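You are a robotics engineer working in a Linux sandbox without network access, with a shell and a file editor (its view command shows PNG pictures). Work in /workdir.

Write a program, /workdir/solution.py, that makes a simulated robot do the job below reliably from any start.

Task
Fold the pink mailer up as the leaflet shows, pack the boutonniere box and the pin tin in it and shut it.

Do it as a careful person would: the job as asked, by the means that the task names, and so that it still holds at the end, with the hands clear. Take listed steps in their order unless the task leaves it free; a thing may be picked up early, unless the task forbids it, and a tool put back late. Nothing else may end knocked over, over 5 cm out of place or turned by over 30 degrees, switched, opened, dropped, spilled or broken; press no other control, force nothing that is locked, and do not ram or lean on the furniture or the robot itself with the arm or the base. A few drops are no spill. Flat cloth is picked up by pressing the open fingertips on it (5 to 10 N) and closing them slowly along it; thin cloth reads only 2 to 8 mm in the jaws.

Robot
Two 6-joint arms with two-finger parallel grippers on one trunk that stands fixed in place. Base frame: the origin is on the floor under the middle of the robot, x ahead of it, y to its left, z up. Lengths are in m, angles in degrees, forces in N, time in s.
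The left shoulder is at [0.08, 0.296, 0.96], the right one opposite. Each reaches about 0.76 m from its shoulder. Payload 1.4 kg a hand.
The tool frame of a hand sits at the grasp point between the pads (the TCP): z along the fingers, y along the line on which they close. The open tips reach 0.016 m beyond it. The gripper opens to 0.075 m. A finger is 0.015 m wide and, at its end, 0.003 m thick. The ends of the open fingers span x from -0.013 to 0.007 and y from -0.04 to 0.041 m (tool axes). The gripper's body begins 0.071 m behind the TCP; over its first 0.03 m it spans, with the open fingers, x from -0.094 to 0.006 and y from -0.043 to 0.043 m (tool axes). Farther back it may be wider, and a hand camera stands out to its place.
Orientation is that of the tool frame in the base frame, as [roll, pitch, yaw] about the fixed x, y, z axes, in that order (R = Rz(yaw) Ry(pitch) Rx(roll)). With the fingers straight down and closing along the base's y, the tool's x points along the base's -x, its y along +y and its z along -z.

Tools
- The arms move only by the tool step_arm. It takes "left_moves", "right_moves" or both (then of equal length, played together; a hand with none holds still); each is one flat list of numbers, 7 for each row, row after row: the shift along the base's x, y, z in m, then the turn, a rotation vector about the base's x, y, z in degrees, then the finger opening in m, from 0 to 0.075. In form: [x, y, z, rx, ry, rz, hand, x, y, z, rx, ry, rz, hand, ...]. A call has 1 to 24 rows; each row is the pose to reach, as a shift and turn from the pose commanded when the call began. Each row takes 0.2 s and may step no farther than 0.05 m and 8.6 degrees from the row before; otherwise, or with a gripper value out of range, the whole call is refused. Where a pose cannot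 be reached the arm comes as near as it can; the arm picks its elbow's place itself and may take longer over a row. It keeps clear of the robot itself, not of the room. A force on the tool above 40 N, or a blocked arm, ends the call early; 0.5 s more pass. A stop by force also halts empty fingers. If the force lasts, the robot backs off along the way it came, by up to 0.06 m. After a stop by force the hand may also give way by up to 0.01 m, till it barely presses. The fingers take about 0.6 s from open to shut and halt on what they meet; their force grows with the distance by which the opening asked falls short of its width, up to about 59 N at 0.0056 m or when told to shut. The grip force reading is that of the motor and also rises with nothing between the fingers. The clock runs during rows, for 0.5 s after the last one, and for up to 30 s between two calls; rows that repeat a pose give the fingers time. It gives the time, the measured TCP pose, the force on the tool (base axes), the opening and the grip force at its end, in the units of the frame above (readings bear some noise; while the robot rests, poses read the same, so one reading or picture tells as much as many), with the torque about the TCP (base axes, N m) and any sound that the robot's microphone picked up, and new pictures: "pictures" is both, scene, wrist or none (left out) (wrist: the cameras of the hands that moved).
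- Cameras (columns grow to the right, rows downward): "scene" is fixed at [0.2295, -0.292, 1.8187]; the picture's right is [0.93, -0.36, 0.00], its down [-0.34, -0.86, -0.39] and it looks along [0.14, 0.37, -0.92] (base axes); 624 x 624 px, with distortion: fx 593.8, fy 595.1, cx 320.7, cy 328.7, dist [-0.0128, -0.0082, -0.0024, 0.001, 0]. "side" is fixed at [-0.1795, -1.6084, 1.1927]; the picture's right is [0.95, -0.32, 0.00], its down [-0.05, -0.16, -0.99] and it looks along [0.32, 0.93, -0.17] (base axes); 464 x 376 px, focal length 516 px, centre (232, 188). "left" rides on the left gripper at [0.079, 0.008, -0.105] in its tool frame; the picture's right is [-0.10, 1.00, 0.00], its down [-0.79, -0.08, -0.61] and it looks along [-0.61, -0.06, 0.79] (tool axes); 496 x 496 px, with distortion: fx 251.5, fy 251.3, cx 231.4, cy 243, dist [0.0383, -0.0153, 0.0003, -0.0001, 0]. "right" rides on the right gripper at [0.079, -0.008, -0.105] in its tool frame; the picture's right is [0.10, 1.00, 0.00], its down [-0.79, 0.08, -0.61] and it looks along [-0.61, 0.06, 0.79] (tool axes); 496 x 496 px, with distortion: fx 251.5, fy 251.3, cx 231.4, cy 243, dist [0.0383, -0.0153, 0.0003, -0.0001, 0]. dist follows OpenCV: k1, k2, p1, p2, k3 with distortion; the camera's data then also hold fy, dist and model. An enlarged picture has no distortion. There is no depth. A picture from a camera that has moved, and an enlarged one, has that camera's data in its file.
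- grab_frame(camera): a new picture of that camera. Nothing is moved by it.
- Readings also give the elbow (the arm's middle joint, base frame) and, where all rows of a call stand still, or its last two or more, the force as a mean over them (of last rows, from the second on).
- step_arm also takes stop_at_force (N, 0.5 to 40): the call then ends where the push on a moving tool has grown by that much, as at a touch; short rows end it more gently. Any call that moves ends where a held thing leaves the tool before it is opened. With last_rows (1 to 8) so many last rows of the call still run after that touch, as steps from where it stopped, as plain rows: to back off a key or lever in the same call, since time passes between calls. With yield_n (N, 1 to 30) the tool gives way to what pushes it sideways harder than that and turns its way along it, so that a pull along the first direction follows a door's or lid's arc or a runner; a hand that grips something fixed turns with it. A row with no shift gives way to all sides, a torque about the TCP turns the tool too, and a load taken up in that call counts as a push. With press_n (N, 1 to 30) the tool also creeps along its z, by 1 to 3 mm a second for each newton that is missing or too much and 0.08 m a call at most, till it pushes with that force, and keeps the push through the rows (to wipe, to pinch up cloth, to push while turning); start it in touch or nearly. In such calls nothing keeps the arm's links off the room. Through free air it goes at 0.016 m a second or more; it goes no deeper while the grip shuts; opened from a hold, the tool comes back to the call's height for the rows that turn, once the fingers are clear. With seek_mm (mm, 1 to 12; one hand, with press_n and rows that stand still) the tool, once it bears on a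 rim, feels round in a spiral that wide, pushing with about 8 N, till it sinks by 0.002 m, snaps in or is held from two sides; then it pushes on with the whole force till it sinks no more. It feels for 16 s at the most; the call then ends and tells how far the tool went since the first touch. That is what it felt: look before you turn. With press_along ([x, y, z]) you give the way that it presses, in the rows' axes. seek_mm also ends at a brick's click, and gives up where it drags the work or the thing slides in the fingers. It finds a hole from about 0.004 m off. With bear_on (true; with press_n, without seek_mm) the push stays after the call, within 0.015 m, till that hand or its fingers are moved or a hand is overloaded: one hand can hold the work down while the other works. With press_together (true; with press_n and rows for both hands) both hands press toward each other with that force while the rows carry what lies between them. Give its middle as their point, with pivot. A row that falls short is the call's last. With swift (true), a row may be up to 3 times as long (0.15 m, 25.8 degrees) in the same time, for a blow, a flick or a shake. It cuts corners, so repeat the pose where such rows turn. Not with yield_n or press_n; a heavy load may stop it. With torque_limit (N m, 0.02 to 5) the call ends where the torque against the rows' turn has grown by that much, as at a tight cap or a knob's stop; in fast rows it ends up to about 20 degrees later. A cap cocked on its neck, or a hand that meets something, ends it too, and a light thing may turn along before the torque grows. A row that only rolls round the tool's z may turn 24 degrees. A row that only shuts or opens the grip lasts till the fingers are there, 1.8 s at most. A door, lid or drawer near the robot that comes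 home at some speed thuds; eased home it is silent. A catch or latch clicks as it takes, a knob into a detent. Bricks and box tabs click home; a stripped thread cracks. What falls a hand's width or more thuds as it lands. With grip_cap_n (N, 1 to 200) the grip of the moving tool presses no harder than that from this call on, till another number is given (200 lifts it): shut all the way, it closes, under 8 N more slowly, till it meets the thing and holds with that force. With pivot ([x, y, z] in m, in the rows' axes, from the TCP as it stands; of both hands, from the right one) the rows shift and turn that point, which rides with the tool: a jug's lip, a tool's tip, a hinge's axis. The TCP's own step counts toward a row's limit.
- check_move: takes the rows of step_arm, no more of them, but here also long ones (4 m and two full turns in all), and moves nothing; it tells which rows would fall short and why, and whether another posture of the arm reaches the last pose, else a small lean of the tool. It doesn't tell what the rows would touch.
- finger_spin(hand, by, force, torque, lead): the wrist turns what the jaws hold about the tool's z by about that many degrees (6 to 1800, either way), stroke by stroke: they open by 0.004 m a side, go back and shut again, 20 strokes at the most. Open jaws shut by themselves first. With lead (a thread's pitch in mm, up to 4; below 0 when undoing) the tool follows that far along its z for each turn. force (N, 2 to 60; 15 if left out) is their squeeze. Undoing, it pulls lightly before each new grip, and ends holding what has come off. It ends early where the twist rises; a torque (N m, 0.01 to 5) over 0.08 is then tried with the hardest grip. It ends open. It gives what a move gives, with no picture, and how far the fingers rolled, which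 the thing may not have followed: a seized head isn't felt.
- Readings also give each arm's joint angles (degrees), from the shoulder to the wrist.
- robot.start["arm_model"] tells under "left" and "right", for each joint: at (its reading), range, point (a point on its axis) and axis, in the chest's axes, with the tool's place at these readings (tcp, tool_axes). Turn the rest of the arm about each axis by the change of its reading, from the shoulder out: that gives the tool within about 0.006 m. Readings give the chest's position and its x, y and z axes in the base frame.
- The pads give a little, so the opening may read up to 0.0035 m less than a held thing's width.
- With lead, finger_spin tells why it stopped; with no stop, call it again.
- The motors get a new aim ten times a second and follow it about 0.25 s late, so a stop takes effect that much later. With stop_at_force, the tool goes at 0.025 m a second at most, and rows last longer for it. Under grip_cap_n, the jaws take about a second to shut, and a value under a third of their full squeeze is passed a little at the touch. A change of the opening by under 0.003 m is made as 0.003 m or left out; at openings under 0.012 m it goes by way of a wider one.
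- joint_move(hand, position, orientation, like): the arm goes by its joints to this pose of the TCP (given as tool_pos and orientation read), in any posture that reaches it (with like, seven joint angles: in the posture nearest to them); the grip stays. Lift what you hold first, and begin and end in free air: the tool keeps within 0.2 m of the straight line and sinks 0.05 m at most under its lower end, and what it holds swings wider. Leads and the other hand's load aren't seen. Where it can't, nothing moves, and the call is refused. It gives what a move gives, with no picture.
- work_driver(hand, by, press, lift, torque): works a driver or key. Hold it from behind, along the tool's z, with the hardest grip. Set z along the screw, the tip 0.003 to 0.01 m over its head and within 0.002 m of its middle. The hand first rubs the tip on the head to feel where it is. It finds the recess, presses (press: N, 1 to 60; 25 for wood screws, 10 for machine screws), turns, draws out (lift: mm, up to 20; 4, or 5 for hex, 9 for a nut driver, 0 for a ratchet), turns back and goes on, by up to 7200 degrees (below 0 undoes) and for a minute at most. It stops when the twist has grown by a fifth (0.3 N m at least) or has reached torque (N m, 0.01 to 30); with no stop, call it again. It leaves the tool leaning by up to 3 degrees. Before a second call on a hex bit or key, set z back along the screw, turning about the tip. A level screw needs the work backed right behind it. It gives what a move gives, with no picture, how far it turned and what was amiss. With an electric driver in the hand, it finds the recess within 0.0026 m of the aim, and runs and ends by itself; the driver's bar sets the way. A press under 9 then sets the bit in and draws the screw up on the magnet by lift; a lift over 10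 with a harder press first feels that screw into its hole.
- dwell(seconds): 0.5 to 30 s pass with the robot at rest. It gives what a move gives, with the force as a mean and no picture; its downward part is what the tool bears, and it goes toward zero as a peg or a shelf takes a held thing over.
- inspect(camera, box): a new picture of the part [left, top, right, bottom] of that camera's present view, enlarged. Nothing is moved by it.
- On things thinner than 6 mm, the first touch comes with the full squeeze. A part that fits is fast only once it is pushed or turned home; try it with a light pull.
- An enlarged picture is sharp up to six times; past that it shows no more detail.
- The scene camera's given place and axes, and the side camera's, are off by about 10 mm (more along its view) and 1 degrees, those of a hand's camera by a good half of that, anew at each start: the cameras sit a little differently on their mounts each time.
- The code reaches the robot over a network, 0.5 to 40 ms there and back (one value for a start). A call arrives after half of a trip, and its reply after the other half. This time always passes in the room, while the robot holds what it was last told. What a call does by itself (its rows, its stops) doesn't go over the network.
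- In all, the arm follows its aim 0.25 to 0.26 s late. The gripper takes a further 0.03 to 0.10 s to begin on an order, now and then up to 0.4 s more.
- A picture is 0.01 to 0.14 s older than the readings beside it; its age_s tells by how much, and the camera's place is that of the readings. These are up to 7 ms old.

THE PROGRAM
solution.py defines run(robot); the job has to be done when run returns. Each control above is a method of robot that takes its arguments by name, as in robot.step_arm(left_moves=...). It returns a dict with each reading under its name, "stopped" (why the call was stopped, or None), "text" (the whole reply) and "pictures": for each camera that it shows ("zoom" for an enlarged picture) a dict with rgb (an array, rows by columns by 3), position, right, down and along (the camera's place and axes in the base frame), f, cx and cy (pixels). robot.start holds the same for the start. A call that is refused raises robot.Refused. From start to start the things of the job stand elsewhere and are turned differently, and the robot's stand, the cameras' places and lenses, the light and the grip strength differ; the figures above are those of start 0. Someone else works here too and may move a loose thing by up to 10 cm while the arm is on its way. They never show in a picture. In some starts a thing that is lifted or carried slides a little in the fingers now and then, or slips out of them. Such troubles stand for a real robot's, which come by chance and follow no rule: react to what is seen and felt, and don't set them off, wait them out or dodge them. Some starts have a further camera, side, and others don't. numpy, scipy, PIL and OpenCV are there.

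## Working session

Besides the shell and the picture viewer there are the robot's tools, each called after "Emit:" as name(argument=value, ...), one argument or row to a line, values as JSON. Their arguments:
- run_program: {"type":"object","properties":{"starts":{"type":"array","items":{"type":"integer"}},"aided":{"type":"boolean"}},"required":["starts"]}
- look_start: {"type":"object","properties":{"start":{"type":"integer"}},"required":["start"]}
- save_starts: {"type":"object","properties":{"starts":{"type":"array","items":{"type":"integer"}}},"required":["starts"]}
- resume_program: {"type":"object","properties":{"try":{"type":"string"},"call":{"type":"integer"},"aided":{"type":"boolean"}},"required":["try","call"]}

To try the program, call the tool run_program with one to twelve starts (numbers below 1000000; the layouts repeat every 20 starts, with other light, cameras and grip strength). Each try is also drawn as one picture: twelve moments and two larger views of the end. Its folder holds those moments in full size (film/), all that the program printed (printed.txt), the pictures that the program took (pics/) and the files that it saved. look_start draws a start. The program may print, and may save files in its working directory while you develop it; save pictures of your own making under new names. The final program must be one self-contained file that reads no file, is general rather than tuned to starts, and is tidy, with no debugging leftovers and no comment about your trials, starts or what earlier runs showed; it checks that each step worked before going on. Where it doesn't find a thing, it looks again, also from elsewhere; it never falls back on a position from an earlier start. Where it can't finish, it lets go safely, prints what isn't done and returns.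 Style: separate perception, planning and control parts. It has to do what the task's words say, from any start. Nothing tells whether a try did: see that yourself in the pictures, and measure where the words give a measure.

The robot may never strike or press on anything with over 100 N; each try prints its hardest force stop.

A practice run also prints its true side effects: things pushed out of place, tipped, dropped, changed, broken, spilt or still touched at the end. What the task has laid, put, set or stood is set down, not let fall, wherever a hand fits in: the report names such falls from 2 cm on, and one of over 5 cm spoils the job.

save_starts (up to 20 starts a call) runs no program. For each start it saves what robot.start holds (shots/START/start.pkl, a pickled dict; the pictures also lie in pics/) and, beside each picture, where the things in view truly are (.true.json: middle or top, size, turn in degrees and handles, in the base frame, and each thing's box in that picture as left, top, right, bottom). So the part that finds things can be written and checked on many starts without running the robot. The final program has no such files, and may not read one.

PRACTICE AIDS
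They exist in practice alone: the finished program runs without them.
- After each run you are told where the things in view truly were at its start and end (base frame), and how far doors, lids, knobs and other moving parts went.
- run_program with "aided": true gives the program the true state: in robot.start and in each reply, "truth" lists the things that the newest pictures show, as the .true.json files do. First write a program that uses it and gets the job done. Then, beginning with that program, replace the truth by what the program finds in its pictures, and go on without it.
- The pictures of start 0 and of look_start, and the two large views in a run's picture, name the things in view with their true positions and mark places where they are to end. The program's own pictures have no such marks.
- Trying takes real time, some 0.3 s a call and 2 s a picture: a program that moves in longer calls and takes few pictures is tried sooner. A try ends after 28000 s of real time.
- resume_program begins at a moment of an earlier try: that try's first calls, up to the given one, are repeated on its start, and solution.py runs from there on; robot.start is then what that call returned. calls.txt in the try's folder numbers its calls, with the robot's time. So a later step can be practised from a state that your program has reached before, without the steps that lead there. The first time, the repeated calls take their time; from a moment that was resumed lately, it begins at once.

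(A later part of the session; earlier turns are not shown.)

```bash
cd /workdir; sed -E 's/ +/ /g' runs/075_start20/log.txt | cut -c1-220
```

```text
[489 t722] ===== 7 fold in the other ears and roll the first side wall
[492 t727] look first_side>holding>approach l [92] [429.4 -3.8 -1.3] d[-12.5 9.2 1.7] F=78 B=80 lFE=91 lBE=95 lI=21 lW=31 rFE=-12 rBE=-33 rI=26 cpu0.1
[502 t737] touch first_side>holding l [-7. 42. 6.2] tip [-7.8 42.2 6.6] F [-1.3, 0.8, 6.8]
[507 t747] look ear>act>approach r [84] [429.8 -3.8 -1.5] d[-11.9 9.3 1.5] F=78 B=80 lFE=91 lBE=95 lI=21 lW=31 rFE=-12 rBE=-33 rI=26 cpu0.1
[522 t762] follow first_side>ear>act r aim [-36.4 -47.3 25.3] tip [-35.6 -46.4 25.1] lead [-5.3 2. 1.3] F [0.2, -0.9, 0.5]
[528 t782] look first_side>ear sr [93, 81] [430.2 -3. -1.6] d[-11.7 10.2 1.4] F=78 B=79 lFE=91 lBE=95 lI=20 lW=31 rFE=93 rBE=-33 rI=25 cpu0.8
[531 t786] look ear>act>approach r [74] [430.4 -2.5 -1.5] d[-11.6 10.7 1.5] F=79 B=80 lFE=91 lBE=95 lI=20 lW=31 rFE=93 rBE=-33 rI=25(20) cpu0.1
[546 t802] follow first_side>ear>act r aim [ 38.2 -46.5 25. ] tip [ 39. -46.7 24. ] lead [ 2.1 -2.5 1.8] F [-1.2, -0.2, 2.2]
[552 t820] look first_side>ear sr [95, 81] [430.4 -2.9 -1.6] d[-11.8 10.3 1.4] F=78 B=79 lFE=91 lBE=95 lI=19 lW=32 rFE=93 rBE=96 rI=23(20?) cpu0.7
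[554 t826] T r [ -13. -229. 33.] F [ 0. 0. -1.] [ 0. 0. 20.] [ 12. -10. -1.] F=78 B=79 lFE=91 lBE=94 lW=30 rFE=92 rBE=95
[555 t826] look side_wall>stand_up>approach r [87] [430.4 -3. -1.7] d[-11.9 10.3 1.4] F=79 B=79 lFE=91 lBE=95 lI=19 lW=31 rFE=93 rBE=96 rI=22(20) cpu0.1
[556 t828] T r [ -12. -229. 16.] F [ 0. -0. 1.] [-1. 0. 20.] [ 12. -10. -1.] F=78 B=79 lFE=91 lBE=94 lW=30 rFE=92 rBE=95
[557 t828] T r [ -13. -229. 13.] F [ 1. -1. 0.] [-1. 1. 21.] [ 12. -10. -1.] F=78 B=79 lFE=91 lBE=94 lW=30 rFE=92 rBE=95
[558 t829] T r [ -13. -228. 14.] F [ 0. 0. -1.] [-1. -1. 21.] [ 12. -10. -1.] F=78 B=79 lFE=91 lBE=94 lW=30 rFE=92 rBE=95
[559 t830] T r [ -11. -228. 15.] F [ 1. -1. -1.] [-1. 0. 20.] [ 12. -10. -1.] F=78 B=79 lFE=91 lBE=94 lW=30 rFE=92 rBE=95
[560 t831] T r [ -13. -212. 13.] F [ 2. -1. -1.] [-1. 1. 21.] [ 12. -10. -1.] F=78 B=79 lFE=91 lBE=94 lW=30 rFE=92 rBE=95
[561 t833] T r [ -11. -196. 40.] F [ 2. -2. -1.] [-1. 0. 20.] [ 12. -10. -1.] F=78 B=79 lFE=91 lBE=94 lW=30 rFE=92 rBE=95 rO=6 rT=4
[562 t834] T r [ -12. -184. 42.] F [ 3. -2. -1.] [-2. 0. 21.] [ 12. -10. -1.] F=78 B=79 lFE=91 lBE=94 lW=30 rFE=92 rBE=95 rO=8 rT=7
[563 t835] T r [ -12. -175. 43.] F [ 3. -2. -2.] [-1. -0. 22.] [ 12. -10. -1.] F=78 B=79 lFE=91 lBE=94 lW=30 rFE=92 rBE=95 rO=12 rT=7
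[564 t836] T r [ -12. -164. 61.] F [ 1. -2. -2.] [-1. -0. 22.] [ 12. -10. -1.] F=78 B=79 lFE=91 lBE=94 rFE=92 rBE=95 rO=25 rT=8
[565 t837] T r [ -12. -149. 76.] F [ 2. -2. -1.] [-1. 1. 21.] [ 12. -10. -1.] F=78 B=79 lFE=91 lBE=94 rFE=92 rBE=95 rO=37 rT=8
[566 t838] T r [ -13. -130. 88.] F [ 2. -2. -1.] [-1. 0. 22.] [ 12. -10. -1.] F=78 B=79 lFE=91 lBE=94 rFE=92 rBE=95 rO=51 rT=8
[567 t840] T r [ -12. -114. 95.] F [ 3. -2. -1.] [-0. 1. 22.] [ 12. -10. -1.] F=78 B=79 lFE=91 lBE=94 rFE=92 rBE=95 rO=62 rT=8
[568 t841] T r [-12. -95. 97.] F [ 2. -3. -1.] [-1. 0. 21.] [ 12. -10. -1.] F=78 B=79 lFE=91 lBE=94 rFE=92 rBE=95 rO=75 rT=8
[569 t842] T r [-12. -74. 97.] F [ 1. 0. -0.] [-1. 1. 21.] [ 12. -10. -1.] F=78 B=79 lFE=91 lBE=94 rFE=92 rBE=95 rO=88 rT=7
[569 t842] follow first_side>side_wall>stand_up r aim [-12. -75.1 96.3] tip [-12.2 -74.3 96.6] lead [ 0.3 0.7 -1.7] F [0.8, 0.0, -0.1]
[571 t848] T r [ -11. -162. 67.] F [-2. 1. 1.] [-1. 1. 22.] [ 12. -10. -1.] F=78 B=79 lFE=91 lBE=94 rFE=92 rBE=95 rO=47
[572 t849] T r [ -12. -186. 74.] F [ 0. -1. -2.] [-0. 2. 21.] [ 12. -10. -1.] F=78 B=79 lFE=91 lBE=94 rFE=92 rBE=95 rO=47
[574 t849] look first_side>side_wall sr [97, 87] [430.6 -2.8 -1.6] d[-11.6 10.4 1.6] F=78 B=79 lFE=91 lBE=95 lI=19 lW=31 rFE=93 rBE=95 rO=47 rI=29(26) cpu0.6
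[575 t853] T r [ -23. -198. 276.] F [ 1. -0. 0.] [-1. 0. 21.] [ 12. -10. -2.] F=78 B=79 lFE=91 lBE=94 lW=30 rFE=92 rBE=95 rO=47
[577 t856] T r [ 82. -50. 211.] F [3. 0. 0.] [-1. 2. 21.] [ 12. -10. -1.] F=78 B=79 lFE=91 lBE=94 lW=30 rFE=92 rBE=95
[578 t860] T r [ 25. -51. 216.] F [2. 0. 0.] [-1. 0. 21.] [ 12. -10. -2.] F=78 B=92 lFE=91 lBE=94 lW=30 rFE=92 rBE=95
[579 t860] T r [ 25. -51. 216.] F [ 1. 0. -0.] [-1. 0. 21.] [ 12. -10. -2.] F=78 B=92 lFE=91 lBE=94 lW=30 rFE=92 rBE=95
[580 t861] T r [ 24. -51. 216.] F [ 3. -0. 1.] [-1. 0. 22.] [ 12. -10. -2.] F=78 B=92 lFE=91 lBE=94 lW=30 rFE=92 rBE=95
[582 t866] T r [ 59. -50. 217.] F [-2. -0. -1.] [-1. -0. 20.] [ 12. -10. -2.] F=78 B=92 lFE=91 lBE=94 lW=30 rFE=92 rBE=95
[583 t868] T r [ 58. -48. 262.] F [-3. -1. -2.] [-1. 1. 21.] [ 12. -10. -2.] F=78 B=92 lFE=91 lBE=94 lW=30 rFE=92 rBE=95
[584 t869] T r [ -53. -198. 256.] F [ 2. -0. 1.] [-1. 0. 21.] [ 12. -10. -2.] F=78 B=92 lFE=91 lBE=94 lW=30 rFE=92 rBE=95 rO=47
[587 t871] look crease>square_walls>check_back sr [94, 75] [430.7 -2.7 -1.6] d[-11.5 10.4 1.6] F=78 B=93 lFE=91 lBE=95 lI=19(21) lW=32 rFE=93 rBE=95 rO=47 rI=29(26) cpu0.5
[588 t873] T r [ -22. -201. 275.] F [-2. -0. -2.] [-2. -1. 21.] [ 12. -10. -2.] F=78 B=92 lFE=91 lBE=94 lW=30 rFE=92 rBE=95 rO=47
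[590 t876] T r [ 29. -51. 212.] F [ 4. 1. -0.] [-0. 1. 21.] [ 12. -11. -2.] F=78 B=92 lFE=91 lBE=94 lW=30 rFE=92 rBE=95
[591 t877] T r [ 31. -49. 216.] F [-3. 0. -0.] [-0. 0. 20.] [ 12. -11. -2.] F=78 B=92 lFE=91 lBE=94 lW=30 rFE=92 rBE=95
[592 t878] T r [ 28. -50. 216.] F [3. 1. 1.] [-0. 0. 20.] [ 12. -11. -2.] F=78 B=92 lFE=91 lBE=94 lW=30 rFE=92 rBE=95
[593 t878] T r [ 30. -50. 218.] F [-2. -2. -1.] [-1. -0. 21.] [ 12. -11. -2.] F=78 B=92 lFE=91 lBE=94 lW=30 rFE=92 rBE=95
[594 t882] T r [ 92. -50. 218.] F [-4. -0. -1.] [-1. 0. 21.] [ 12. -10. -2.] F=78 B=87 lFE=91 lBE=94 lW=30 rFE=92 rBE=95
[595 t882] T r [ 92. -50. 218.] F [-3. -1. -1.] [-1. 0. 21.] [ 12. -10. -2.] F=78 B=87 lFE=91 lBE=94 lW=30 rFE=92 rBE=95
[596 t883] T r [ 91. -50. 215.] F [-2. -1. 1.] [-1. -0. 20.] [ 11. -10. -2.] F=78 B=86 lFE=91 lBE=94 lW=30 rFE=92 rBE=95
[598 t888] T r [ 58. -51. 213.] F [ 3. 1. -0.] [-0. 0. 21.] [ 12. -10. -2.] F=78 B=86 lFE=91 lBE=94 lW=30 rFE=92 rBE=95
[599 t890] T r [ 59. -50. 259.] F [-2. -1. -1.] [-0. -0. 21.] [ 11. -10. -2.] F=78 B=86 lFE=91 lBE=94 lW=30 rFE=92 rBE=95
[600 t892] T r [ -50. -202. 253.] F [3. 0. 1.] [-2. 2. 21.] [ 11. -10. -2.] F=78 B=86 lFE=91 lBE=94 lW=30 rFE=92 rBE=95 rO=47
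[603 t893] look crease>square_walls>check_back sr [96, 73] [430.7 -2.9 -1.6] d[-11.4 10.3 1.6] F=78 B=87 lFE=91 lBE=95 lI=19(21) lW=31 rFE=93 rBE=95 rO=47 rI=29(26) cpu0.4
[606 t897] look square_walls>push_front>approach r [53] [430.8 -2.5 -1.7] d[-11.4 10.7 1.5] F=78 B=87 lFE=91 lBE=96 lI=19(21?) lW=31 rFE=93 rBE=96 rO=47 rI=29(26) cpu0.1
[607 t899] T r [-57. -54. 51.] F [-3. -1. 1.] [-2. -0. 22.] [ 11. -11. -1.] F=92 B=86 lFE=91 lBE=94 lW=30 rFE=92 rBE=95 rO=47
[609 t906] T r [-82. -57. 48.] F [ 1. 0. -0.] [-1. 1. 20.] [ 11. -11. -1.] F=87 B=86 lFE=91 lBE=94 lW=30 rFE=92 rBE=95 rO=47
[612 t908] look side_wall>crease>square_walls sr [95, 71] [430.8 -2.8 -1.6] d[-11.4 10.3 1.5] F=88 B=87 lFE=91 lBE=96(94) lI=19(21) lW=31 rFE=93 rBE=95 rO=47 rI=29(26) cpu0.4
[614 t914] T r [ -13. -170. 50.] F [ 0. -1. 2.] [ 0. -0. 20.] [ 11. -10. -2.] F=87 B=86 lFE=91 lBE=94 rFE=92 rBE=95 rO=47
[615 t914] look crease>near>approach r [81] [431.1 -2.6 -1.5] d[-11.1 10.5 1.6] F=88 B=87 lFE=91 lBE=96(94) lI=19(21?) lW=31 rFE=93 rBE=95 rO=47 rI=28(26) cpu0.1
[616 t915] T r [ -13. -171. 50.] F [-1. 0. -0.] [-0. 0. 20.] [ 11. -11. -2.] F=87 B=86 lFE=91 lBE=94 rFE=92 rBE=95 rO=47
[617 t916] T r [ -13. -151. 50.] F [ 0. -0. -2.] [-0. -0. 20.] [ 11. -11. -2.] F=87 B=86 lFE=91 lBE=94 rFE=92 rBE=95 rO=47
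[618 t917] T r [ -10. -151. 53.] F [-1. -1. -1.] [-1. -1. 21.] [ 11. -11. -2.] F=87 B=86 lFE=91 lBE=94 rFE=92 rBE=95 rO=47
[619 t918] T r [ -13. -151. 51.] F [ 1. -0. -1.] [-1. 0. 20.] [ 11. -11. -2.] F=87 B=86 lFE=91 lBE=94 rFE=92 rBE=95 rO=47
[620 t918] T r [ -12. -144. 58.] F [ 1. -0. -2.] [-0. 0. 20.] [ 11. -11. -2.] F=87 B=86 lFE=91 lBE=94 rFE=92 rBE=95 rO=47
[621 t920] T r [ -13. -131. 68.] F [ 1. -1. -1.] [-1. -0. 20.] [ 11. -10. -2.] F=87 B=86 lFE=91 lBE=94 rFE=92 rBE=95 rO=57
[622 t921] T r [ -12. -117. 77.] F [-0. -0. -1.] [-1. 0. 20.] [ 11. -11. -2.] F=87 B=86 lFE=91 lBE=94 rFE=92 rBE=95 rO=69
[623 t922] T r [ -12. -100. 80.] F [ 2. -1. 0.] [-0. -0. 20.] [ 11. -11. -2.] F=87 B=86 lFE=91 lBE=94 rFE=92 rBE=95 rO=82
[624 t923] T r [-11. -86. 81.] F [ 1. -3. -1.] [ 0. -0. 20.] [ 11. -10. -2.] F=87 B=86 lFE=91 lBE=94 rFE=92 rBE=95 rO=90 rT=6
[625 t924] T r [-12. -83. 80.] F [-3. -8. 6.] [-0. 0. 20.] [ 11. -10. -1.] F=87 B=86 lFE=91 lBE=94 rFE=101 rBE=99 rO=91 rT=14
[626 t925] T r [-10. -75. 83.] F [-0. -4. 4.] [-1. 0. 19.] [ 11. -10. -2.] F=87 B=86 lFE=91 lBE=94 rFE=105 rBE=101 rO=91 rT=23
[627 t926] T r [ -9. -69. 82.] F [ 0. -2. 4.] [-1. 0. 21.] [ 11. -10. -2.] F=87 B=86 lFE=91 lBE=94 rFE=103 rBE=99 rO=91 rT=27
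[628 t927] T r [ -9. -67. 78.] F [ 1. -2. 6.] [-1. 1. 21.] [ 11. -10. -1.] F=87 B=86 lFE=91 lBE=94 rFE=101 rBE=98 rO=91 rT=32
[629 t928] T r [-10. -67. 74.] F [1. 0. 5.] [-1. -1. 21.] [ 11. -10. -2.] F=87 B=86 lFE=91 lBE=94 rFE=96 rBE=95 rO=90 rT=41
[630 t928] T r [-13. -66. 71.] F [3. 1. 6.] [-2. -0. 21.] [ 11. -10. -2.] F=87 B=86 lFE=91 lBE=94 rFE=93 rBE=95 rO=90 rT=49
[630 t928] follow first_side>side_wall>crease r aim [-12. -67.1 68.4] tip [-12.9 -66.5 71.3] lead [ -6.7 -3.9 -13.2] F [3.2, 1.0, 6.1]
[631 t931] T r [-17. -73. 62.] F [ 3. 0. 18.] [-0. 1. 21.] [ 11. -10. -2.] F=87 B=87 lFE=91 lBE=94 rFE=93 rBE=96 rO=84 rT=82
[633 t942] T r [-14. -72. 67.] F [3. 0. 4.] [-1. 0. 22.] [ 11. -11. -2.] F=87 B=87 lFE=91 lBE=94 rFE=89 rBE=89 rO=83 rT=84
[634 t945] T r [ -12. -143. 63.] F [-1. 2. 1.] [-1. 1. 21.] [ 11. -10. -2.] F=87 B=87 lFE=91 lBE=94 rFE=89 rBE=89 rO=40 rT=49
[635 t946] T r [ -13. -163. 82.] F [ 0. 0. -2.] [-0. 0. 20.] [ 11. -10. -2.] F=87 B=87 lFE=91 lBE=94 rFE=89 rBE=89 rO=40 rT=49
[637 t946] look first_side>side_wall>check_crease sr [95, 83] [430.8 -3. -1.7] d[-11.4 10.1 1.5] F=87 B=87 lFE=91 lBE=96(94) lI=19(21?) lW=31 rFE=90 rBE=90 rO=41 rT=43(49!) rI=35(28!) cpu0.7
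[639 t946] look first_side>side_wall>check_crease sr [94, 84] [430.8 -3. -1.7] d[-11.4 10.1 1.5] F=87 B=88 lFE=91 lBE=96(94) lI=18(21?) lW=31 rFE=90 rBE=90 rO=40 rT=48 rI=31(28) cpu0.2
[653 t962] NOTE stopped in row 1 (right hand): the held thing left the tool; the commanded pose is now the measured stopped in row 1 (right hand): the held thing left the tool; the commanded pose is now the measured one 
[661 t970] follow first_side>side_wall>roll r aim [-12. -71. 20.3] tip [ -0.8 -40.3 32. ] lead [ -4. -10.5 -4.2] F [1.8, 0.4, 4.8]
[667 t975] jaws side_wall>roll>latch r 2 9 -> 56.0 F=88 B=88 lFE=91 lBE=94 rFE=91 rBE=91 rO=79 rI=118
[668 t976] jaws first_side>side_wall>roll r 64.0 200 -> 64.1 
[672 t982] look first_side>side_wall>check_roll sr [94, 60] [431. -3. -1.2] d[-11.3 10.1 1.6] F=87 B=88 lFE=91 lBE=96(94) lI=19(21) lW=31 rFE=90 rBE=90 rO=49(51) rT=47(2?!) rI=36(118?!) cpu0.8
[675 t987] look roll>near>approach r [77] [431.4 -3.5 -1.2] d[-10.9 9.7 1.6] F=87 B=88 lFE=91 lBE=96(94) lI=19(21?) lW=31 rFE=90 rBE=90 rO=49(51) rT=46(14!) rI=36(67!) cpu0.1
[692 t1004] follow first_side>side_wall>roll r aim [-12. -71. 20.3] tip [-13.6 -53.4 20.1] lead [ 0.8 -12. -0.1] F [1.6, 0.9, 1.2]
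[697 t1007] jaws side_wall>roll>latch r 2 9 -> 59.9 F=87 B=88 lFE=91 lBE=94 rFE=91 rBE=91 rO=66 rT=12 rI=83
[698 t1009] jaws first_side>side_wall>roll r 67.9 200 -> 68.0 
[702 t1014] look first_side>side_wall>check_roll sr [95, 66] [430.6 -3.8 -1.5] d[-11.4 10.2 1.5] F=87 B=88 lFE=91 lBE=97(94) lI=19 lW=31 rFE=91 rBE=90 rO=49(51) rT=48(12?!) rI=40(83?!) cpu0.8
[705 t1020] look roll>near>approach r [79] [430.8 -3.9 -1.4] d[-11.1 10.2 1.6] F=87 B=88 lFE=91 lBE=97(94) lI=20 lW=31 rFE=91 rBE=90 rO=49(51) rT=48(16!) rI=41(72!) cpu0.1
[725 t1039] follow first_side>side_wall>roll r aim [-12. -71. 20.3] tip [-13.5 -54.3 21.5] lead [ 0.7 -11.9 -1.4] F [1.1, 2.4, -7.4]
[730 t1043] jaws side_wall>roll>latch r 2 9 -> 58.5 F=87 B=88 lFE=90 lBE=94 rFE=91 rBE=91 rO=65 rT=14 rI=76
[731 t1044] jaws first_side>side_wall>roll r 66.5 200 -> 66.4 
[735 t1050] look first_side>side_wall>check_roll sr [96, 66] [429.6 -4.3 -2. ] d[-11.2 10.2 1.4] F=87 B=88 lFE=91 lBE=97(94) lI=20 lW=31 rFE=91 rBE=90 rO=49(51) rT=48(14?!) rI=40(76?!) cpu0.7
[735 t1050] UNFINISHED a side wall's tabs do not hold
```

```bash
cd /workdir; grep -n "def wall_path" -A95 src/c_plan.py; cat src/d_control.py
```

```text
166:def wall_path(hand, stages):
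167-    """The inboard finger on the inner wall's outer face. Each stage: the angles of outer wall, top
168-    and inner wall, the finger's distance from the last hinge, the hand's lean out and back, and
169-    its opening. The outboard finger keeps outside the outer wall."""
170-    s, names = SIDE[hand], [hand[0] + k for k in "OTI"]
171-
172-    def path(u):
173-        *folds, radius, out, back, width = blend(stages, u)
174-        now, axes = dict(zip(names, folds)), jaws_across(hand, back, out)
175-        slant, depth = max(0, 100 - out - sum(folds)), 62 - radius
176-        tip = on_panel(now, names[2], [-12, s * (222.2 - depth * cos(slant)), -depth * sin(slant)])
177-        tip = tip + standoff(axes, outside(now, names[2]))
178-        normal = outside(now, names[0])
179-        gap = (on_panel(now, names[0], [0, 100 * s, 0]) - tip) @ normal / (s * axes[:, 1] @ normal)
180-        return Aim(vec(*tip[:2], max(tip[2], 8)), axes, min(OPEN, max(width, gap)) if width else 0, -s)
181-    return path
182-
183-
184-def raise_stages(inner):
185-    """The finger lifts the edge, then slides in along the face, so that the lowest hinge yields."""
186-    return [(0, 0, inner, 49, 50, 0, 0), (8, 3, inner + 13, 44, 50, 4, 0), (14, 6, inner + 17, 30, 50, 8, 0),
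187-            (40, 8, inner + 14, 27, 50, 14, 0), (65, 8, inner + 12, 27, 50, 20, 0), (88, 8, inner + 12, 27, 48, 24, 0)]
188-
189-
190-def crease_stages(outer, top, inner):
191-    """The finger bears close to the top, so that the top's hinge yields rather than the inner
192-    wall's, and ends lying across the ridge. The way back leads to where the wall springs."""
193-    j = inner + 6
194-    return [(outer - 8, top, inner, 7, 50, 15, 0), (outer, top, inner, 7, 50, 15, 0),
195-            ((outer + 90) / 2, top + 5, j, 7, 50, 18, 0), (90, top + 10, j, 8, 50, 22, 0),
196-            (90, max(40, top + 15), j, 10, 52, 22, 0), (90, max(60, top + 20), j, 12, 57, 22, 0),
197-            (90, 76, 29, 14, 64, 22, 0), (90, 86, 19, 15, 64, 22, 0), (90, 70, j - 4, 15, 60, 22, 0),
198-            (75, 60, j - 4, 15, 54, 18, 0), (60, 55, inner, 15, 50, 15, 0), (45, 50, inner, 15, 50, 15, 0),
199-            (35, 45, inner, 15, 50, 15, 0)]
200-
201-
202-def roll_stages(outer, top, inner):
203-    """A wall that has been rolled before is too flat on top to be drawn up by the inboard finger;
204-    the outboard one then pushes the outer wall."""
205-    end = [(90, 80, 86, 49, 7, 30, 28), (90, 76, 96, 49, 4, 30, 18)]
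206-    if top + inner > 92:
207-        start = [(a, top, inner + more, 46, 96 - a + (90 - a) / 5, 25, 1)
208-                 for a, more in ((outer - 6, 0), (outer, 0), ((outer + 90) / 2, 2), (88, 4))]
209-        return start + [(90, top + (84 - top) * u, inner + (80 - inner) * u, 48, 6, 28, 1) for u in (0.3, 0.6, 0.9)] + end
210-    return [(outer - 8, top, inner, 49, 42, 20, 75), (outer, top, inner, 49, 42, 20, 75),
211-            ((outer + 90) / 2, top + 5, inner + 4, 49, 38, 22, 75), (88, top + 10, inner + 8, 49, 32, 25, 75),
212-            (90, 78, inner + 16, 49, 26, 28, 75), (90, 84, max(54, inner + 20), 49, 20, 30, 64),
213-            (90, 84, max(72, inner + 24), 49, 12, 30, 44), *end]
214-
215-
216-def unwing_path(hand, angles):
217-    """A shut finger pushes a wing that stands in the side wall's way back past flat."""
218-    wing = hand[0] + "W"
219-
220-    def path(u):
221-        now = {"B": angles["B"], "L": angles["L"] - 22 * u, wing: angles[wing] + (-20 - angles[wing]) * u}
222-        return Aim(on_panel(now, wing, [187, 122 * SIDE[hand], 2 * CARD]), jaws_along(hand, 55, 20))
223-    return path
224-
225-
226-def tuck_hook(hand, wall, lid):
227-    """The jaws stand wide astride the tuck, with the far finger behind it."""
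228-    axes = jaws_along(hand, 38, 12)
229-    return Aim(on_panel({"B": wall, "L": lid}, "K", [276, 50 * SIDE[hand], 0]), axes, 50, -near_finger(axes))
230-
231-
232-def wing_path(hand, angles):
233-    """The nearer finger folds a wing of the upright lid; the other then comes behind the lid."""
234-    wing, axes = hand[0] + "W", jaws_along(hand, 58, -2)
235-
236-    def path(a):
237-        give = np.interp(a, [0, 20, 60, 100, 130, 160], [0, 10, 7, 0, -2, 0])
238-        now = {"B": angles["B"], "L": angles["L"] + give, wing: a}
239-        tip = on_panel(now, wing, [186, 117.3 * SIDE[hand], 0]) + standoff(axes, outside(now, wing))
240-        behind = on_panel(now, "L", [186, 0, 0])[0] + np.interp(a, [90, 125, 145], [25, 10, 0])
241-        return Aim(tip, axes, np.clip(behind - tip[0], 10, OPEN), near_finger(axes))
242-    return path
243-
244-
245-def tuck_grip(hand, lid, tuck):
246-    """Both pads flat on the tuck."""
247-    tip = on_panel({"B": 90, "L": lid, "K": tuck}, "K", [265.8, 25 * SIDE[hand], CARD / 2])
248-    return Aim(tip, ry(-lid - tuck) @ jaws_along(hand, 45))
249-
250-
251-def shut_path(hand, lid, tuck):
252-    """The nearer finger folds the tuck past square while the other comes behind the lid; pinched
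253-    so, the lid swings down and the tuck passes inside the front wall. Each stage: the angles
254-    of lid and tuck, the rear finger's gap, and the pushes of the two fingers."""
255-    def least(floor, more):
256-        return max(floor, lid + more)
257-
258-    stages = [(lid, tuck, 22, 0, 0), (lid + 7, tuck + 8, 18, 1.5, 0), (least(12, 8), max(78, tuck + 14), 14, 3, 0),
259-              (least(11, 7), max(92, tuck + 20), 9, 3.5, 0), (least(9, 5), 108, 4, 3.5, 0),
260-              (least(9, 5), 126, 0, 3.5, 3), (least(25, 8), 126, 0, 3.5, 8), (least(40, 10), 126, 0, 3.5, 8),
261-              (52, 124, 0, 3.5, 8), (62, 120, 0, 3.5, 8), (70, 114, 0, 3.5, 8)]
from c_plan import *

# ======================================================================================
# Control
# ======================================================================================


class Blocked(Mishap):
    """An arm was stopped by force or could not go where it was sent."""


def between(a, b, step, turn):
    """Rows from one (TCP, axes, opening) to another, none longer than step and turn."""
    spin = rotvec(b[1] @ a[1].T)
    count = int(max(norm(b[0] - a[0]) / step, norm(spin) / turn)) + 1
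    return [(a[0] + (b[0] - a[0]) * u, rotation(spin * u) @ a[1], a[2] + (b[2] - a[2]) * u)
            for u in np.arange(1, count + 1) / count]


def apart(a, b):
    return norm(a[0] - b[0]) + norm(rotvec(a[1] @ b[1].T))


class Arms:
    """Moves the true fingertips, by way of the belief about how the arms misread them."""

    def __init__(self, robot, belief):
        self.robot, self.belief, self.reply, self.heard = robot, belief, robot.start, ""
        self.sent = {hand: (*read_arm(self.reply, hand)[1:], min(OPEN, self.width(hand))) for hand in SIDE}
        self.trail = {hand: [self.sent[hand]] for hand in SIDE}

    # ---- readings

    def width(self, hand):
        return self.reply[hand + "_width"] * 1000

    def upward_force(self, hand):
        return self.reply[hand + "_wrist_force"][2]

    def tip(self, hand, finger=0, frame=None):
        p, R = self.belief.true_tool(hand, *read_arm(self.reply, hand))
        return to_local(self.belief.pose if frame is None else frame, p + R @ [0, finger * self.width(hand) / 2, TIP])

    def here(self, hand):
        """The present pose as an aim."""
        R = self.belief.true_tool(hand, *read_arm(self.reply, hand))[1]
        return Aim(self.tip(hand), rz(-self.belief.pose[2]) @ R, self.sent[hand][2])

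    # ---- rows

    def row_for(self, hand, aim, frame=None):
        """What to command so that the fingers truly get there and push with the aim's force."""
        frame = self.belief.pose if frame is None else frame
        chain = self.belief.chains[hand]
        q, p, R = self.belief.command(hand, *aim.tool(frame), read_arm(self.reply, hand)[0])
        if any(aim.force):
            pad = p + R @ [0, aim.finger * aim.width / 2, TIP]
            p, R = chain.shifted(q, chain.give(q, pad, rz(frame[2]) @ aim.force), p, R)
        return p, rotation(rotvec(R)), aim.width if aim.jaws is None else aim.jaws

    def _numbers(self, hand, rows):
        p0, R0, _ = self.sent[hand]
        return [float(x) for p, R, width in rows
                for x in (*(p - p0) / 1000, *rotvec(R @ R0.T), np.clip(width, 0, OPEN) / 1000)]

    def _record(self, hand, rows):
        """Keep the way that a hand came, with its loops cut out."""
        trail = self.trail[hand]
        for row in rows:
            again = [i for i, old in enumerate(trail) if norm(old[0] - row[0]) < 3 and apart(old, row) < 4]
            trail[again[0] if again else len(trail):] = [row]

    def _call(self, rows, options):
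        """One call of the robot. Returns how many of its rows were played, and what ended it early."""
        moves = {hand + "_moves": self._numbers(hand, part) for hand, part in rows.items()}
        self.reply = self.robot.step_arm(**moves, **options)
        self.heard += self.reply.get("heard") or ""
        early = re.search(r"(?:stopped in|can:) row (\d+)", self.reply["text"])
        count = len(next(iter(rows.values())))
        count = min(count, int(early.group(1))) if early else count
        for hand, part in rows.items():
            self._record(hand, part[:count])
            self.sent[hand] = part[count - 1]
        for hand in SIDE if self.reply["stopped"] else rows if early else ():
            self.resync(hand)
        return count, str(self.reply["stopped"] or ("short" if early else ""))

    def play(self, ways, step=40.0, turn=8.0, picture=False, **options):
        """Play each hand's rows together. A row that falls short is left out. A stop also takes
        the push off a hand that holds still, so that is put back."""
        still = {hand: self.sent[hand] for hand in SIDE if hand not in ways}
        rows = {hand: [row for a, b in zip([self.sent[hand], *way], way) for row in between(a, b, step, turn)]
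                for hand, way in ways.items()}
        count = max(map(len, rows.values()))
        rows = {hand: part + part[-1:] * (count - len(part)) for hand, part in rows.items()}
        done, mishaps = 0, 0
        while done < count:
            shot = {"pictures": "wrist"} if picture and done + 24 >= count else {}
            played, why = self._call({hand: part[done:done + 24] for hand, part in rows.items()}, options | shot)
            done += played
            if not why:
                continue
            mishaps += 1
            for hand, row in still.items() if self.reply["stopped"] else ():
                self._call({hand: between(self.sent[hand], row, 15, 5)}, {})
            off = max(apart(self.sent[hand], part[done - 1]) for hand, part in rows.items())
            if "force" in why or "block" in why or mishaps > 6 or off > 60:
                raise Blocked(why)
            if done < count or "left the tool" in why:
                done = min(done, count - 1)
                leads = {hand: between(self.sent[hand], part[done], 45, 8) for hand, part in rows.items()}
                lead = max(map(len, leads.values()))
                rows = {hand: leads[hand] + [part[done]] * (lead - len(leads[hand])) + part[done + 1:]
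                        for hand, part in rows.items()}
                done, count = 0, lead + count - done - 1

    def can_reach(self, hand, aim, height, frame):
        rows = self.way_over(hand, aim, height, frame)
        try:
            return "fall short" not in self.robot.check_move(**{hand + "_moves": self._numbers(hand, rows)})["text"]
        except self.robot.Refused:
            return False

    # ---- motions

    def resync(self, hand):
        """Count further moves from where the arm has got to, which takes out its lag."""
        self.sent[hand] = (*read_arm(self.reply, hand)[1:], self.sent[hand][2])

    def move(self, hand, aims, frame=None, **options):
        self.play({hand: [self.row_for(hand, aim, frame) for aim in aims]}, **options)

    def wait(self, seconds):
        self.reply = self.robot.dwell(seconds=seconds)
        self.heard += self.reply.get("heard") or ""

    def jaws(self, hand, width, cap=200):
        """Open or shut the jaws and wait till they stand. Returns the opening."""
        row = (*self.sent[hand][:2], width)
        self.play({hand: [row] * 4}, grip_cap_n=cap)
        for _ in range(4):
            before = self.width(hand)
            if abs(before - width) < 1:
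                break
            self.play({hand: [row]})
            if abs(self.width(hand) - before) < 0.25:
                break
        return self.width(hand)

    def settle(self, hand, aim, frame=None):
        """Bring the tip to rest on an aim in free air."""
        self.move(hand, [aim], frame, step=8)
        for _ in range(3):
            if np.abs(aim.tip - self.tip(hand, aim.finger, frame)).max() < 0.8:
                break
            self.resync(hand)
            self.move(hand, [aim], frame, step=8)
        if norm(aim.tip - self.tip(hand, aim.finger, frame)) > 8:
            raise Blocked("something is in the way")

    def aloft(self, hand, aim, height, frame=None):
        """The row for a place above an aim, turned toward an easy posture as far as the wrist needs."""
        p, R, width = self.row_for(hand, aim.level(max(height, aim.tip[2])), frame)
        spin = rotvec(jaws_along(hand, 20, 25) @ R.T)
        turned = (rotation(spin * u) @ R for u in np.linspace(0, 1, 8))
        return p, next((axes for axes in turned if self.belief.chains[hand].slack(p, axes) > 6), R), width

    def way_over(self, hand, aim, height, frame=None):
        """Rows that reach an aim from above, crossing no lower than height. A wide turn goes the
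        way round that the joints allow."""
        now, chain = self.here(hand), self.belief.chains[hand]
        first = self.aloft(hand, now, height) if now.tip[2] < height - 5 else self.sent[hand]
        last, middle = self.aloft(hand, aim, height, frame), []
        if norm(rotvec(last[1] @ first[1].T)) > 110:
            halfway = (chain.inverse(*first[:2])[0] + chain.inverse(*last[:2])[0]) / 2
            middle = [((first[0] + last[0]) / 2, chain.forward(halfway)[1], last[2])]
        return [first, *middle, last, self.row_for(hand, aim, frame)]

    def over(self, hand, aim, height=150.0, frame=None):
        self.play({hand: self.way_over(hand, aim, height, frame)})
        self.resync(hand)

    def touch(self, hand, aim):
        """Feel down for the surface that is expected at an aim; returns the aim on it."""
        self.settle(hand, aim.plus(0, 0, 9))
        self.move(hand, [aim.plus(0, 0, 5)], step=4)
        free = self.upward_force(hand)
        for drop in np.arange(2.5, -10, -1.5):
            self.move(hand, [aim.plus(0, 0, drop)])
            if self.upward_force(hand) > min(free, 2) + 4.5:
                break
        return aim.level(np.clip(self.tip(hand, aim.finger)[2], aim.tip[2] - 5, aim.tip[2] + 4) - 0.5)

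    def follow(self, hand, path, stations, most=32.0, gain=0.85, lead=(0, 0, 0)):
        """Step along a path against the card, leading the soft arm by what it lags."""
        lead = vec(*lead)
        for station in stations:
            aim = path(station)
            self.move(hand, [aim.plus(*lead)], step=8, turn=5)
            lead = lead + gain * (aim.tip - self.tip(hand, aim.finger))
            lead *= min(1, most / (norm(lead) + 1e-9))
        return lead

    def ease_back(self, hand, path, stations, lead):
        """Go back along a path with the card as it springs, letting the lead run out."""
        fading = np.linspace(0.85, -0.4, len(stations)).clip(0)
        self.move(hand, [path(u).plus(*lead * k) for u, k in zip(stations, fading)], step=12)

    def retreat(self, hand):
        """After a mishap, go back the way that the hand came."""
        way = self.trail[hand][::-1]
        for start in range(0, len(way), 8):
            try:
                self.play({hand: way[start:start + 8]}, step=15, grip_cap_n=200)
            except Blocked:
                continue
        self.resync(hand)
        self.trail[hand] = [self.sent[hand]]
```

```bash
cd /workdir; ls runs/075_start20; sed -n 1,400p runs/075_start20/calls.txt | tail -0; grep -nE "^ *(64[0-9]|65[0-9]|66[0-8])\b" runs/075_start20/calls.txt | cut -c1-260; cat dev.py
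```

```text
calls.txt
film
film.png
log.txt
looks
pics
printed.txt
solution.py
640:640 896.0 s step_arm
641:641 896.9 s step_arm
642:642 897.0 s grab_frame
643:643 899.4 s step_arm
644:644 899.5 s grab_frame
645:645 903.0 s dwell
646:646 905.8 s step_arm
647:647 905.8 s grab_frame
648:648 908.4 s step_arm
649:649 908.5 s inspect
650:650 908.5 s inspect
651:651 912.8 s step_arm
652:652 913.8 s step_arm
653:653 913.8 s grab_frame
654:654 913.9 s inspect
655:655 914.7 s step_arm
656:656 914.7 s grab_frame
657:657 915.9 s step_arm
658:658 916.0 s grab_frame
659:659 916.7 s step_arm
660:660 916.8 s grab_frame
661:661 917.5 s step_arm
662:662 917.6 s grab_frame
663:663 918.5 s step_arm
664:664 918.6 s grab_frame
665:665 919.7 s step_arm
666:666 919.8 s grab_frame
667:667 921.0 s step_arm
668:668 921.0 s grab_frame
"""dev harness: logs belief against truth, keeps checkpoints and looks"""
import sys,os,re,pickle,time,glob,traceback,inspect as insp,zlib
sys.path.insert(0,'/workdir/src'); sys.path.insert(0,'/workdir')
import numpy as np, cv2
import e_job as E
from e_job import *
from lib import short
np.set_printoptions(suppress=True,linewidth=200,precision=1)
LOG=None
def log(*a):
    LOG.write(f"[{PX.n} t{PX.t:.0f}] "+' '.join(str(x) for x in a)+'\n'); LOG.flush()
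def where(skip=2):
    return '>'.join([f.function for f in insp.stack()[skip:] if f.filename.endswith('e_job.py') and f.function not in('do','<lambda>','achieve','bend','look','glance')][::-1][-3:])
class Proxy:
    def __init__(s,robot,n=0): s.r=robot; s.start=robot.start; s.Refused=robot.Refused; s.n=n; s.t=robot.start.get('t',0); s.T={}; s.A={}; s.shots=[]; s.things={}; s.pose=None
    def __getattr__(s,k):
        if k.startswith('__'): raise AttributeError(k)
        f=getattr(s.r,k)
        def g(**a):
            s.n+=1
            try: r=f(**a)
            except s.Refused as e:
                log('REFUSED',k,str(e)[:200],where()); raise
            s.t=r.get('t',s.t)
            if k=='check_move':
                if 'fall short' in r['text']: log('check',r['text'][:150].replace('\n',' / '))
                return r
            odd=[l for l in r['text'].split('\n') if re.search('stopped in|can: row|heard',l)]
            if odd or r.get('stopped'):
                msg=re.sub(r'.*as far as the arm can: row \d+ |short by','',' / '.join(odd))[-110:]; key=(re.sub(r'[\d.]+','',msg),where())
                if key!=s.__dict__.get('key') or s.n>s.kn+2 or r.get('stopped'): log('NOTE',str(r.get('stopped') or '')[:100],msg,where())
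                s.key,s.kn=key,s.n
            if r.get('pictures') and 'truth' in r: s.track(r['truth'])
            if r.get('pictures'): s.shots.append((k,a.get('camera'),r))
            return r
        return g
    def track(s,truth):
        T={short(t['name'].replace('pink mailer ','')).replace('lid','L').replace('pink mailer','base'):t for t in truth}
        for k,v in T.items():
            if 'now' in v and k in PANELS: s.A[k]=v['now']
            if k in(BOX.name,TIN.name): s.things[k]=vec(v['centre'][0]*1000,v['centre'][1]*1000,v['yaw'],v['centre'][2]*1000-730)
        s.T=T
        def cen(k):
            P=np.array(PANELS[k][3]); c=(P.min(0)+P.max(0))/2
            return {'lW':(176.5,101),'rW':(176.5,-101),'lI':(0,192),'rI':(0,-192)}.get(k,(np.sign(c[0])*87.7,np.sign(c[1])*110) if k[-1]=='E' else c)
        ks=[k for k in T if k in PANELS and all(c in T for c in lineage(k))]
        if len(ks)<3:
            if 'base' in T: s.pose=vec(*np.array(T['base']['centre'][:2])*1000,wrap(T['base']['yaw']+90))
            return
        A=np.array([on_panel(s.A,k,[*cen(k),1.5])[:2] for k in ks]); B=np.array([T[k]['centre'][:2] for k in ks])*1000
        a=A-A.mean(0); b=B-B.mean(0); th=np.degrees(np.arctan2((a[:,0]*b[:,1]-a[:,1]*b[:,0]).sum(),(a*b).sum()))
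        s.pose=vec(*(B.mean(0)-rz(th)[:2,:2]@A.mean(0)),th)
def pack(r):
    r={k:v for k,v in r.items() if k not in('text',)}
    r['pictures']={k:{**p,'rgb':cv2.imencode('.png',p['rgb'])[1]} for k,p in r['pictures'].items()}; return r
def unpack(r):
    return {**r,'pictures':{k:{**p,'rgb':cv2.imdecode(p['rgb'],1)} for k,p in r['pictures'].items()}}
def report(b):
    A=b.angles; s=' '.join(f"{k}={A[k]:.0f}"+(f"({PX.A[k]:.0f}{'' if k in PX.T else '?'}{'!' if abs(PX.A[k]-A[k])>6 else ''})" if k in PX.A and abs(PX.A[k]-A[k])>1.5 else '') for k in HINGES if abs(A[k])>2.5 or abs(PX.A.get(k,0))>2.5)
    return f"{b.pose} d{b.pose-PX.pose if PX.pose is not None else ''} {s}"
PEEK=''; UPGRADE=None
def peek(hand):
    seen=set()
    for c in ('scene',hand): PX.r.Refused; PX.grab_frame(camera=c); seen|=set(PX.T)
    return ' '.join(f"{k}={PX.A[k]:.0f}" for k in HINGES if k in seen and abs(PX.A.get(k,0))>3)
def patch():
    look0=Eyes.look; upd0=Belief.update; shares=[]
    def update(s,v,d):
        r=upd0(s,v,d); shares.append(np.round(np.array(r)*100).astype(int).tolist()); return r
    Belief.update=update
    def look(s,reply,cameras,shift,doubts):
        b=s.belief; pre=(b.x.copy(),b.P.copy(),dict(b.seen_at),set(s.fixed)); PX.shots=[]; shares.clear(); t=time.process_time()
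        v=look0(s,reply,cameras,shift,doubts); t=time.process_time()-t
        log('look',where(),''.join(c[0] for c in cameras),*shares,report(b),f'cpu{t:.1f}')
        pickle.dump(dict(pre=pre,post=(b.x.copy(),b.P.copy()),reply={k:x for k,x in reply.items() if k!='pictures'},cameras=cameras,shift=shift,doubts=doubts,shots=[(k,c,pack(r)) for k,c,r in PX.shots],A=dict(PX.A),seen=set(PX.T),pose=PX.pose,where=where()),open(f'looks/{PX.n:04d}.pkl','wb'))
        return v
    Eyes.look=look
    touch0=Arms.touch
    def touch(s,hand,aim):
        r=touch0(s,hand,aim); log('touch',where(),hand[0],aim.tip,'tip',s.tip(hand,aim.finger),'F',s.reply[hand+'_wrist_force']); return r
    Arms.touch=touch
    jaws0=Arms.jaws
    def jaws(s,hand,width,cap=200):
        r=jaws0(s,hand,width,cap); log('jaws',where(),hand[0],width,cap,f'-> {r:.1f}',peek(hand) if PEEK and re.search(PEEK,where()) and width<10 else ''); return r
    Arms.jaws=jaws
    fol0=Arms.follow
    def follow(s,hand,path,stations,**k):
        stations=list(stations); r=fol0(s,hand,path,stations,**k); a=path(stations[-1]); log('follow',where(),hand[0],'aim',a.tip,'tip',s.tip(hand,a.finger),'lead',r,'F',s.reply[hand+'_wrist_force']); return r
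    Arms.follow=follow
    ft0=E.find_thing
    def find(view,thing,middle,span,floor=0.0):
        r=ft0(view,thing,middle,span,floor); log('find',where(),thing.name[:3],view.hand,r,'true',PX.things.get(thing.name)); return r
    E.find_thing=find
    bo0=Hands.back_off
    def back_off(s,*h):
        log('BACK OFF',h,where(),str(sys.exc_info()[1])[:100]); return bo0(s,*h)
    Hands.back_off=back_off
def sig(r): return ' '.join(f'{x:.2f}' for x in [r['t'],*r['left_joint angles'],*r['right_joint angles']])
def save(job,name):
    open(name[:-1]+'sig','w').write(sig(job.arms.reply))
    keep=job.arms.robot; job.arms.robot=job.eyes.robot=None; reply=job.arms.reply; job.arms.reply={k:v for k,v in reply.items() if k!='pictures'}
    open(name,'wb').write(zlib.compress(pickle.dumps((job,PX.n,PX.A,PX.things)),1)); job.arms.robot=job.eyes.robot=keep; job.arms.reply=reply
def load(name): return pickle.loads(zlib.decompress(open(name,'rb').read()))
def run(robot,upto=99,resume=None,extra=None):
    """resume: (try folder, step index)"""
    global LOG,PX
    LOG=open('log.txt','w'); os.makedirs('looks',exist_ok=True); PX=Proxy(robot); patch(); first=0
    if robot.start.get('t',0)>0 and not resume:
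        nums=lambda t:np.array(re.findall(r'-?[\d.]+',t),float); key=nums(sig(robot.start))
        f=min(sorted(glob.glob('/workdir/runs/*/ck*.sig')),key=lambda f:np.abs(nums(open(f).read())-key).sum()); resume=(os.path.basename(os.path.dirname(f)),int(re.findall(r'ck(\d+)',f)[-1]))
        print('resumed',resume)
    if resume:
        job,PX.n,PX.A,PX.things=load(f'/workdir/runs/{resume[0]}/ck{resume[1]}.z'); first=resume[1]; job.arms.robot=job.eyes.robot=PX
        if UPGRADE: UPGRADE(job)
    else: job=Job(PX)
    if extra: return extra(job)
    for i,(name,step) in list(enumerate(job.steps()))[first:]:
        if i>first or not resume: save(job,f'ck{i}.z')
        log('=====',i,name)
        if i>upto: break
        try: job.do(step)
        except (Unfinished,robot.Refused) as why:
            log('UNFINISHED',why); print('UNFINISHED',name,why); return
        except Exception:
            log('CRASH',traceback.format_exc()); print('CRASH',name,traceback.format_exc()[-400:]); return
    log('END'); print('ok',report(job.belief))
def trace(pattern,cams=('scene',)):
    """after each move made inside matching steps, log the truth"""
    mv0=Arms.move
    def move(s,hand,aims,frame=None,**k):
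        mv0(s,hand,aims,frame,**k)
        if re.search(pattern,where()):
            seen=set()
            for c in cams:
                r=PX.r.grab_frame(camera=c); PX.track(r['truth']); seen|=set(PX.T)
            log('T',hand[0],s.tip(hand).round(),'F',np.round(s.reply[hand+'_wrist_force']),np.round(s.reply[OTHER[hand]+'_wrist_force']),(PX.pose-s.belief.pose).round(),' '.join(f"{k}={PX.A[k]:.0f}" for k in HINGES if k in seen and abs(PX.A.get(k,0))>3 and k[1:]!='I'))
    Arms.move=move
def upgrade(job):
    if job.planner and not hasattr(job.planner,'belief'): job.planner.belief=job.belief
UPGRADE=upgrade
```

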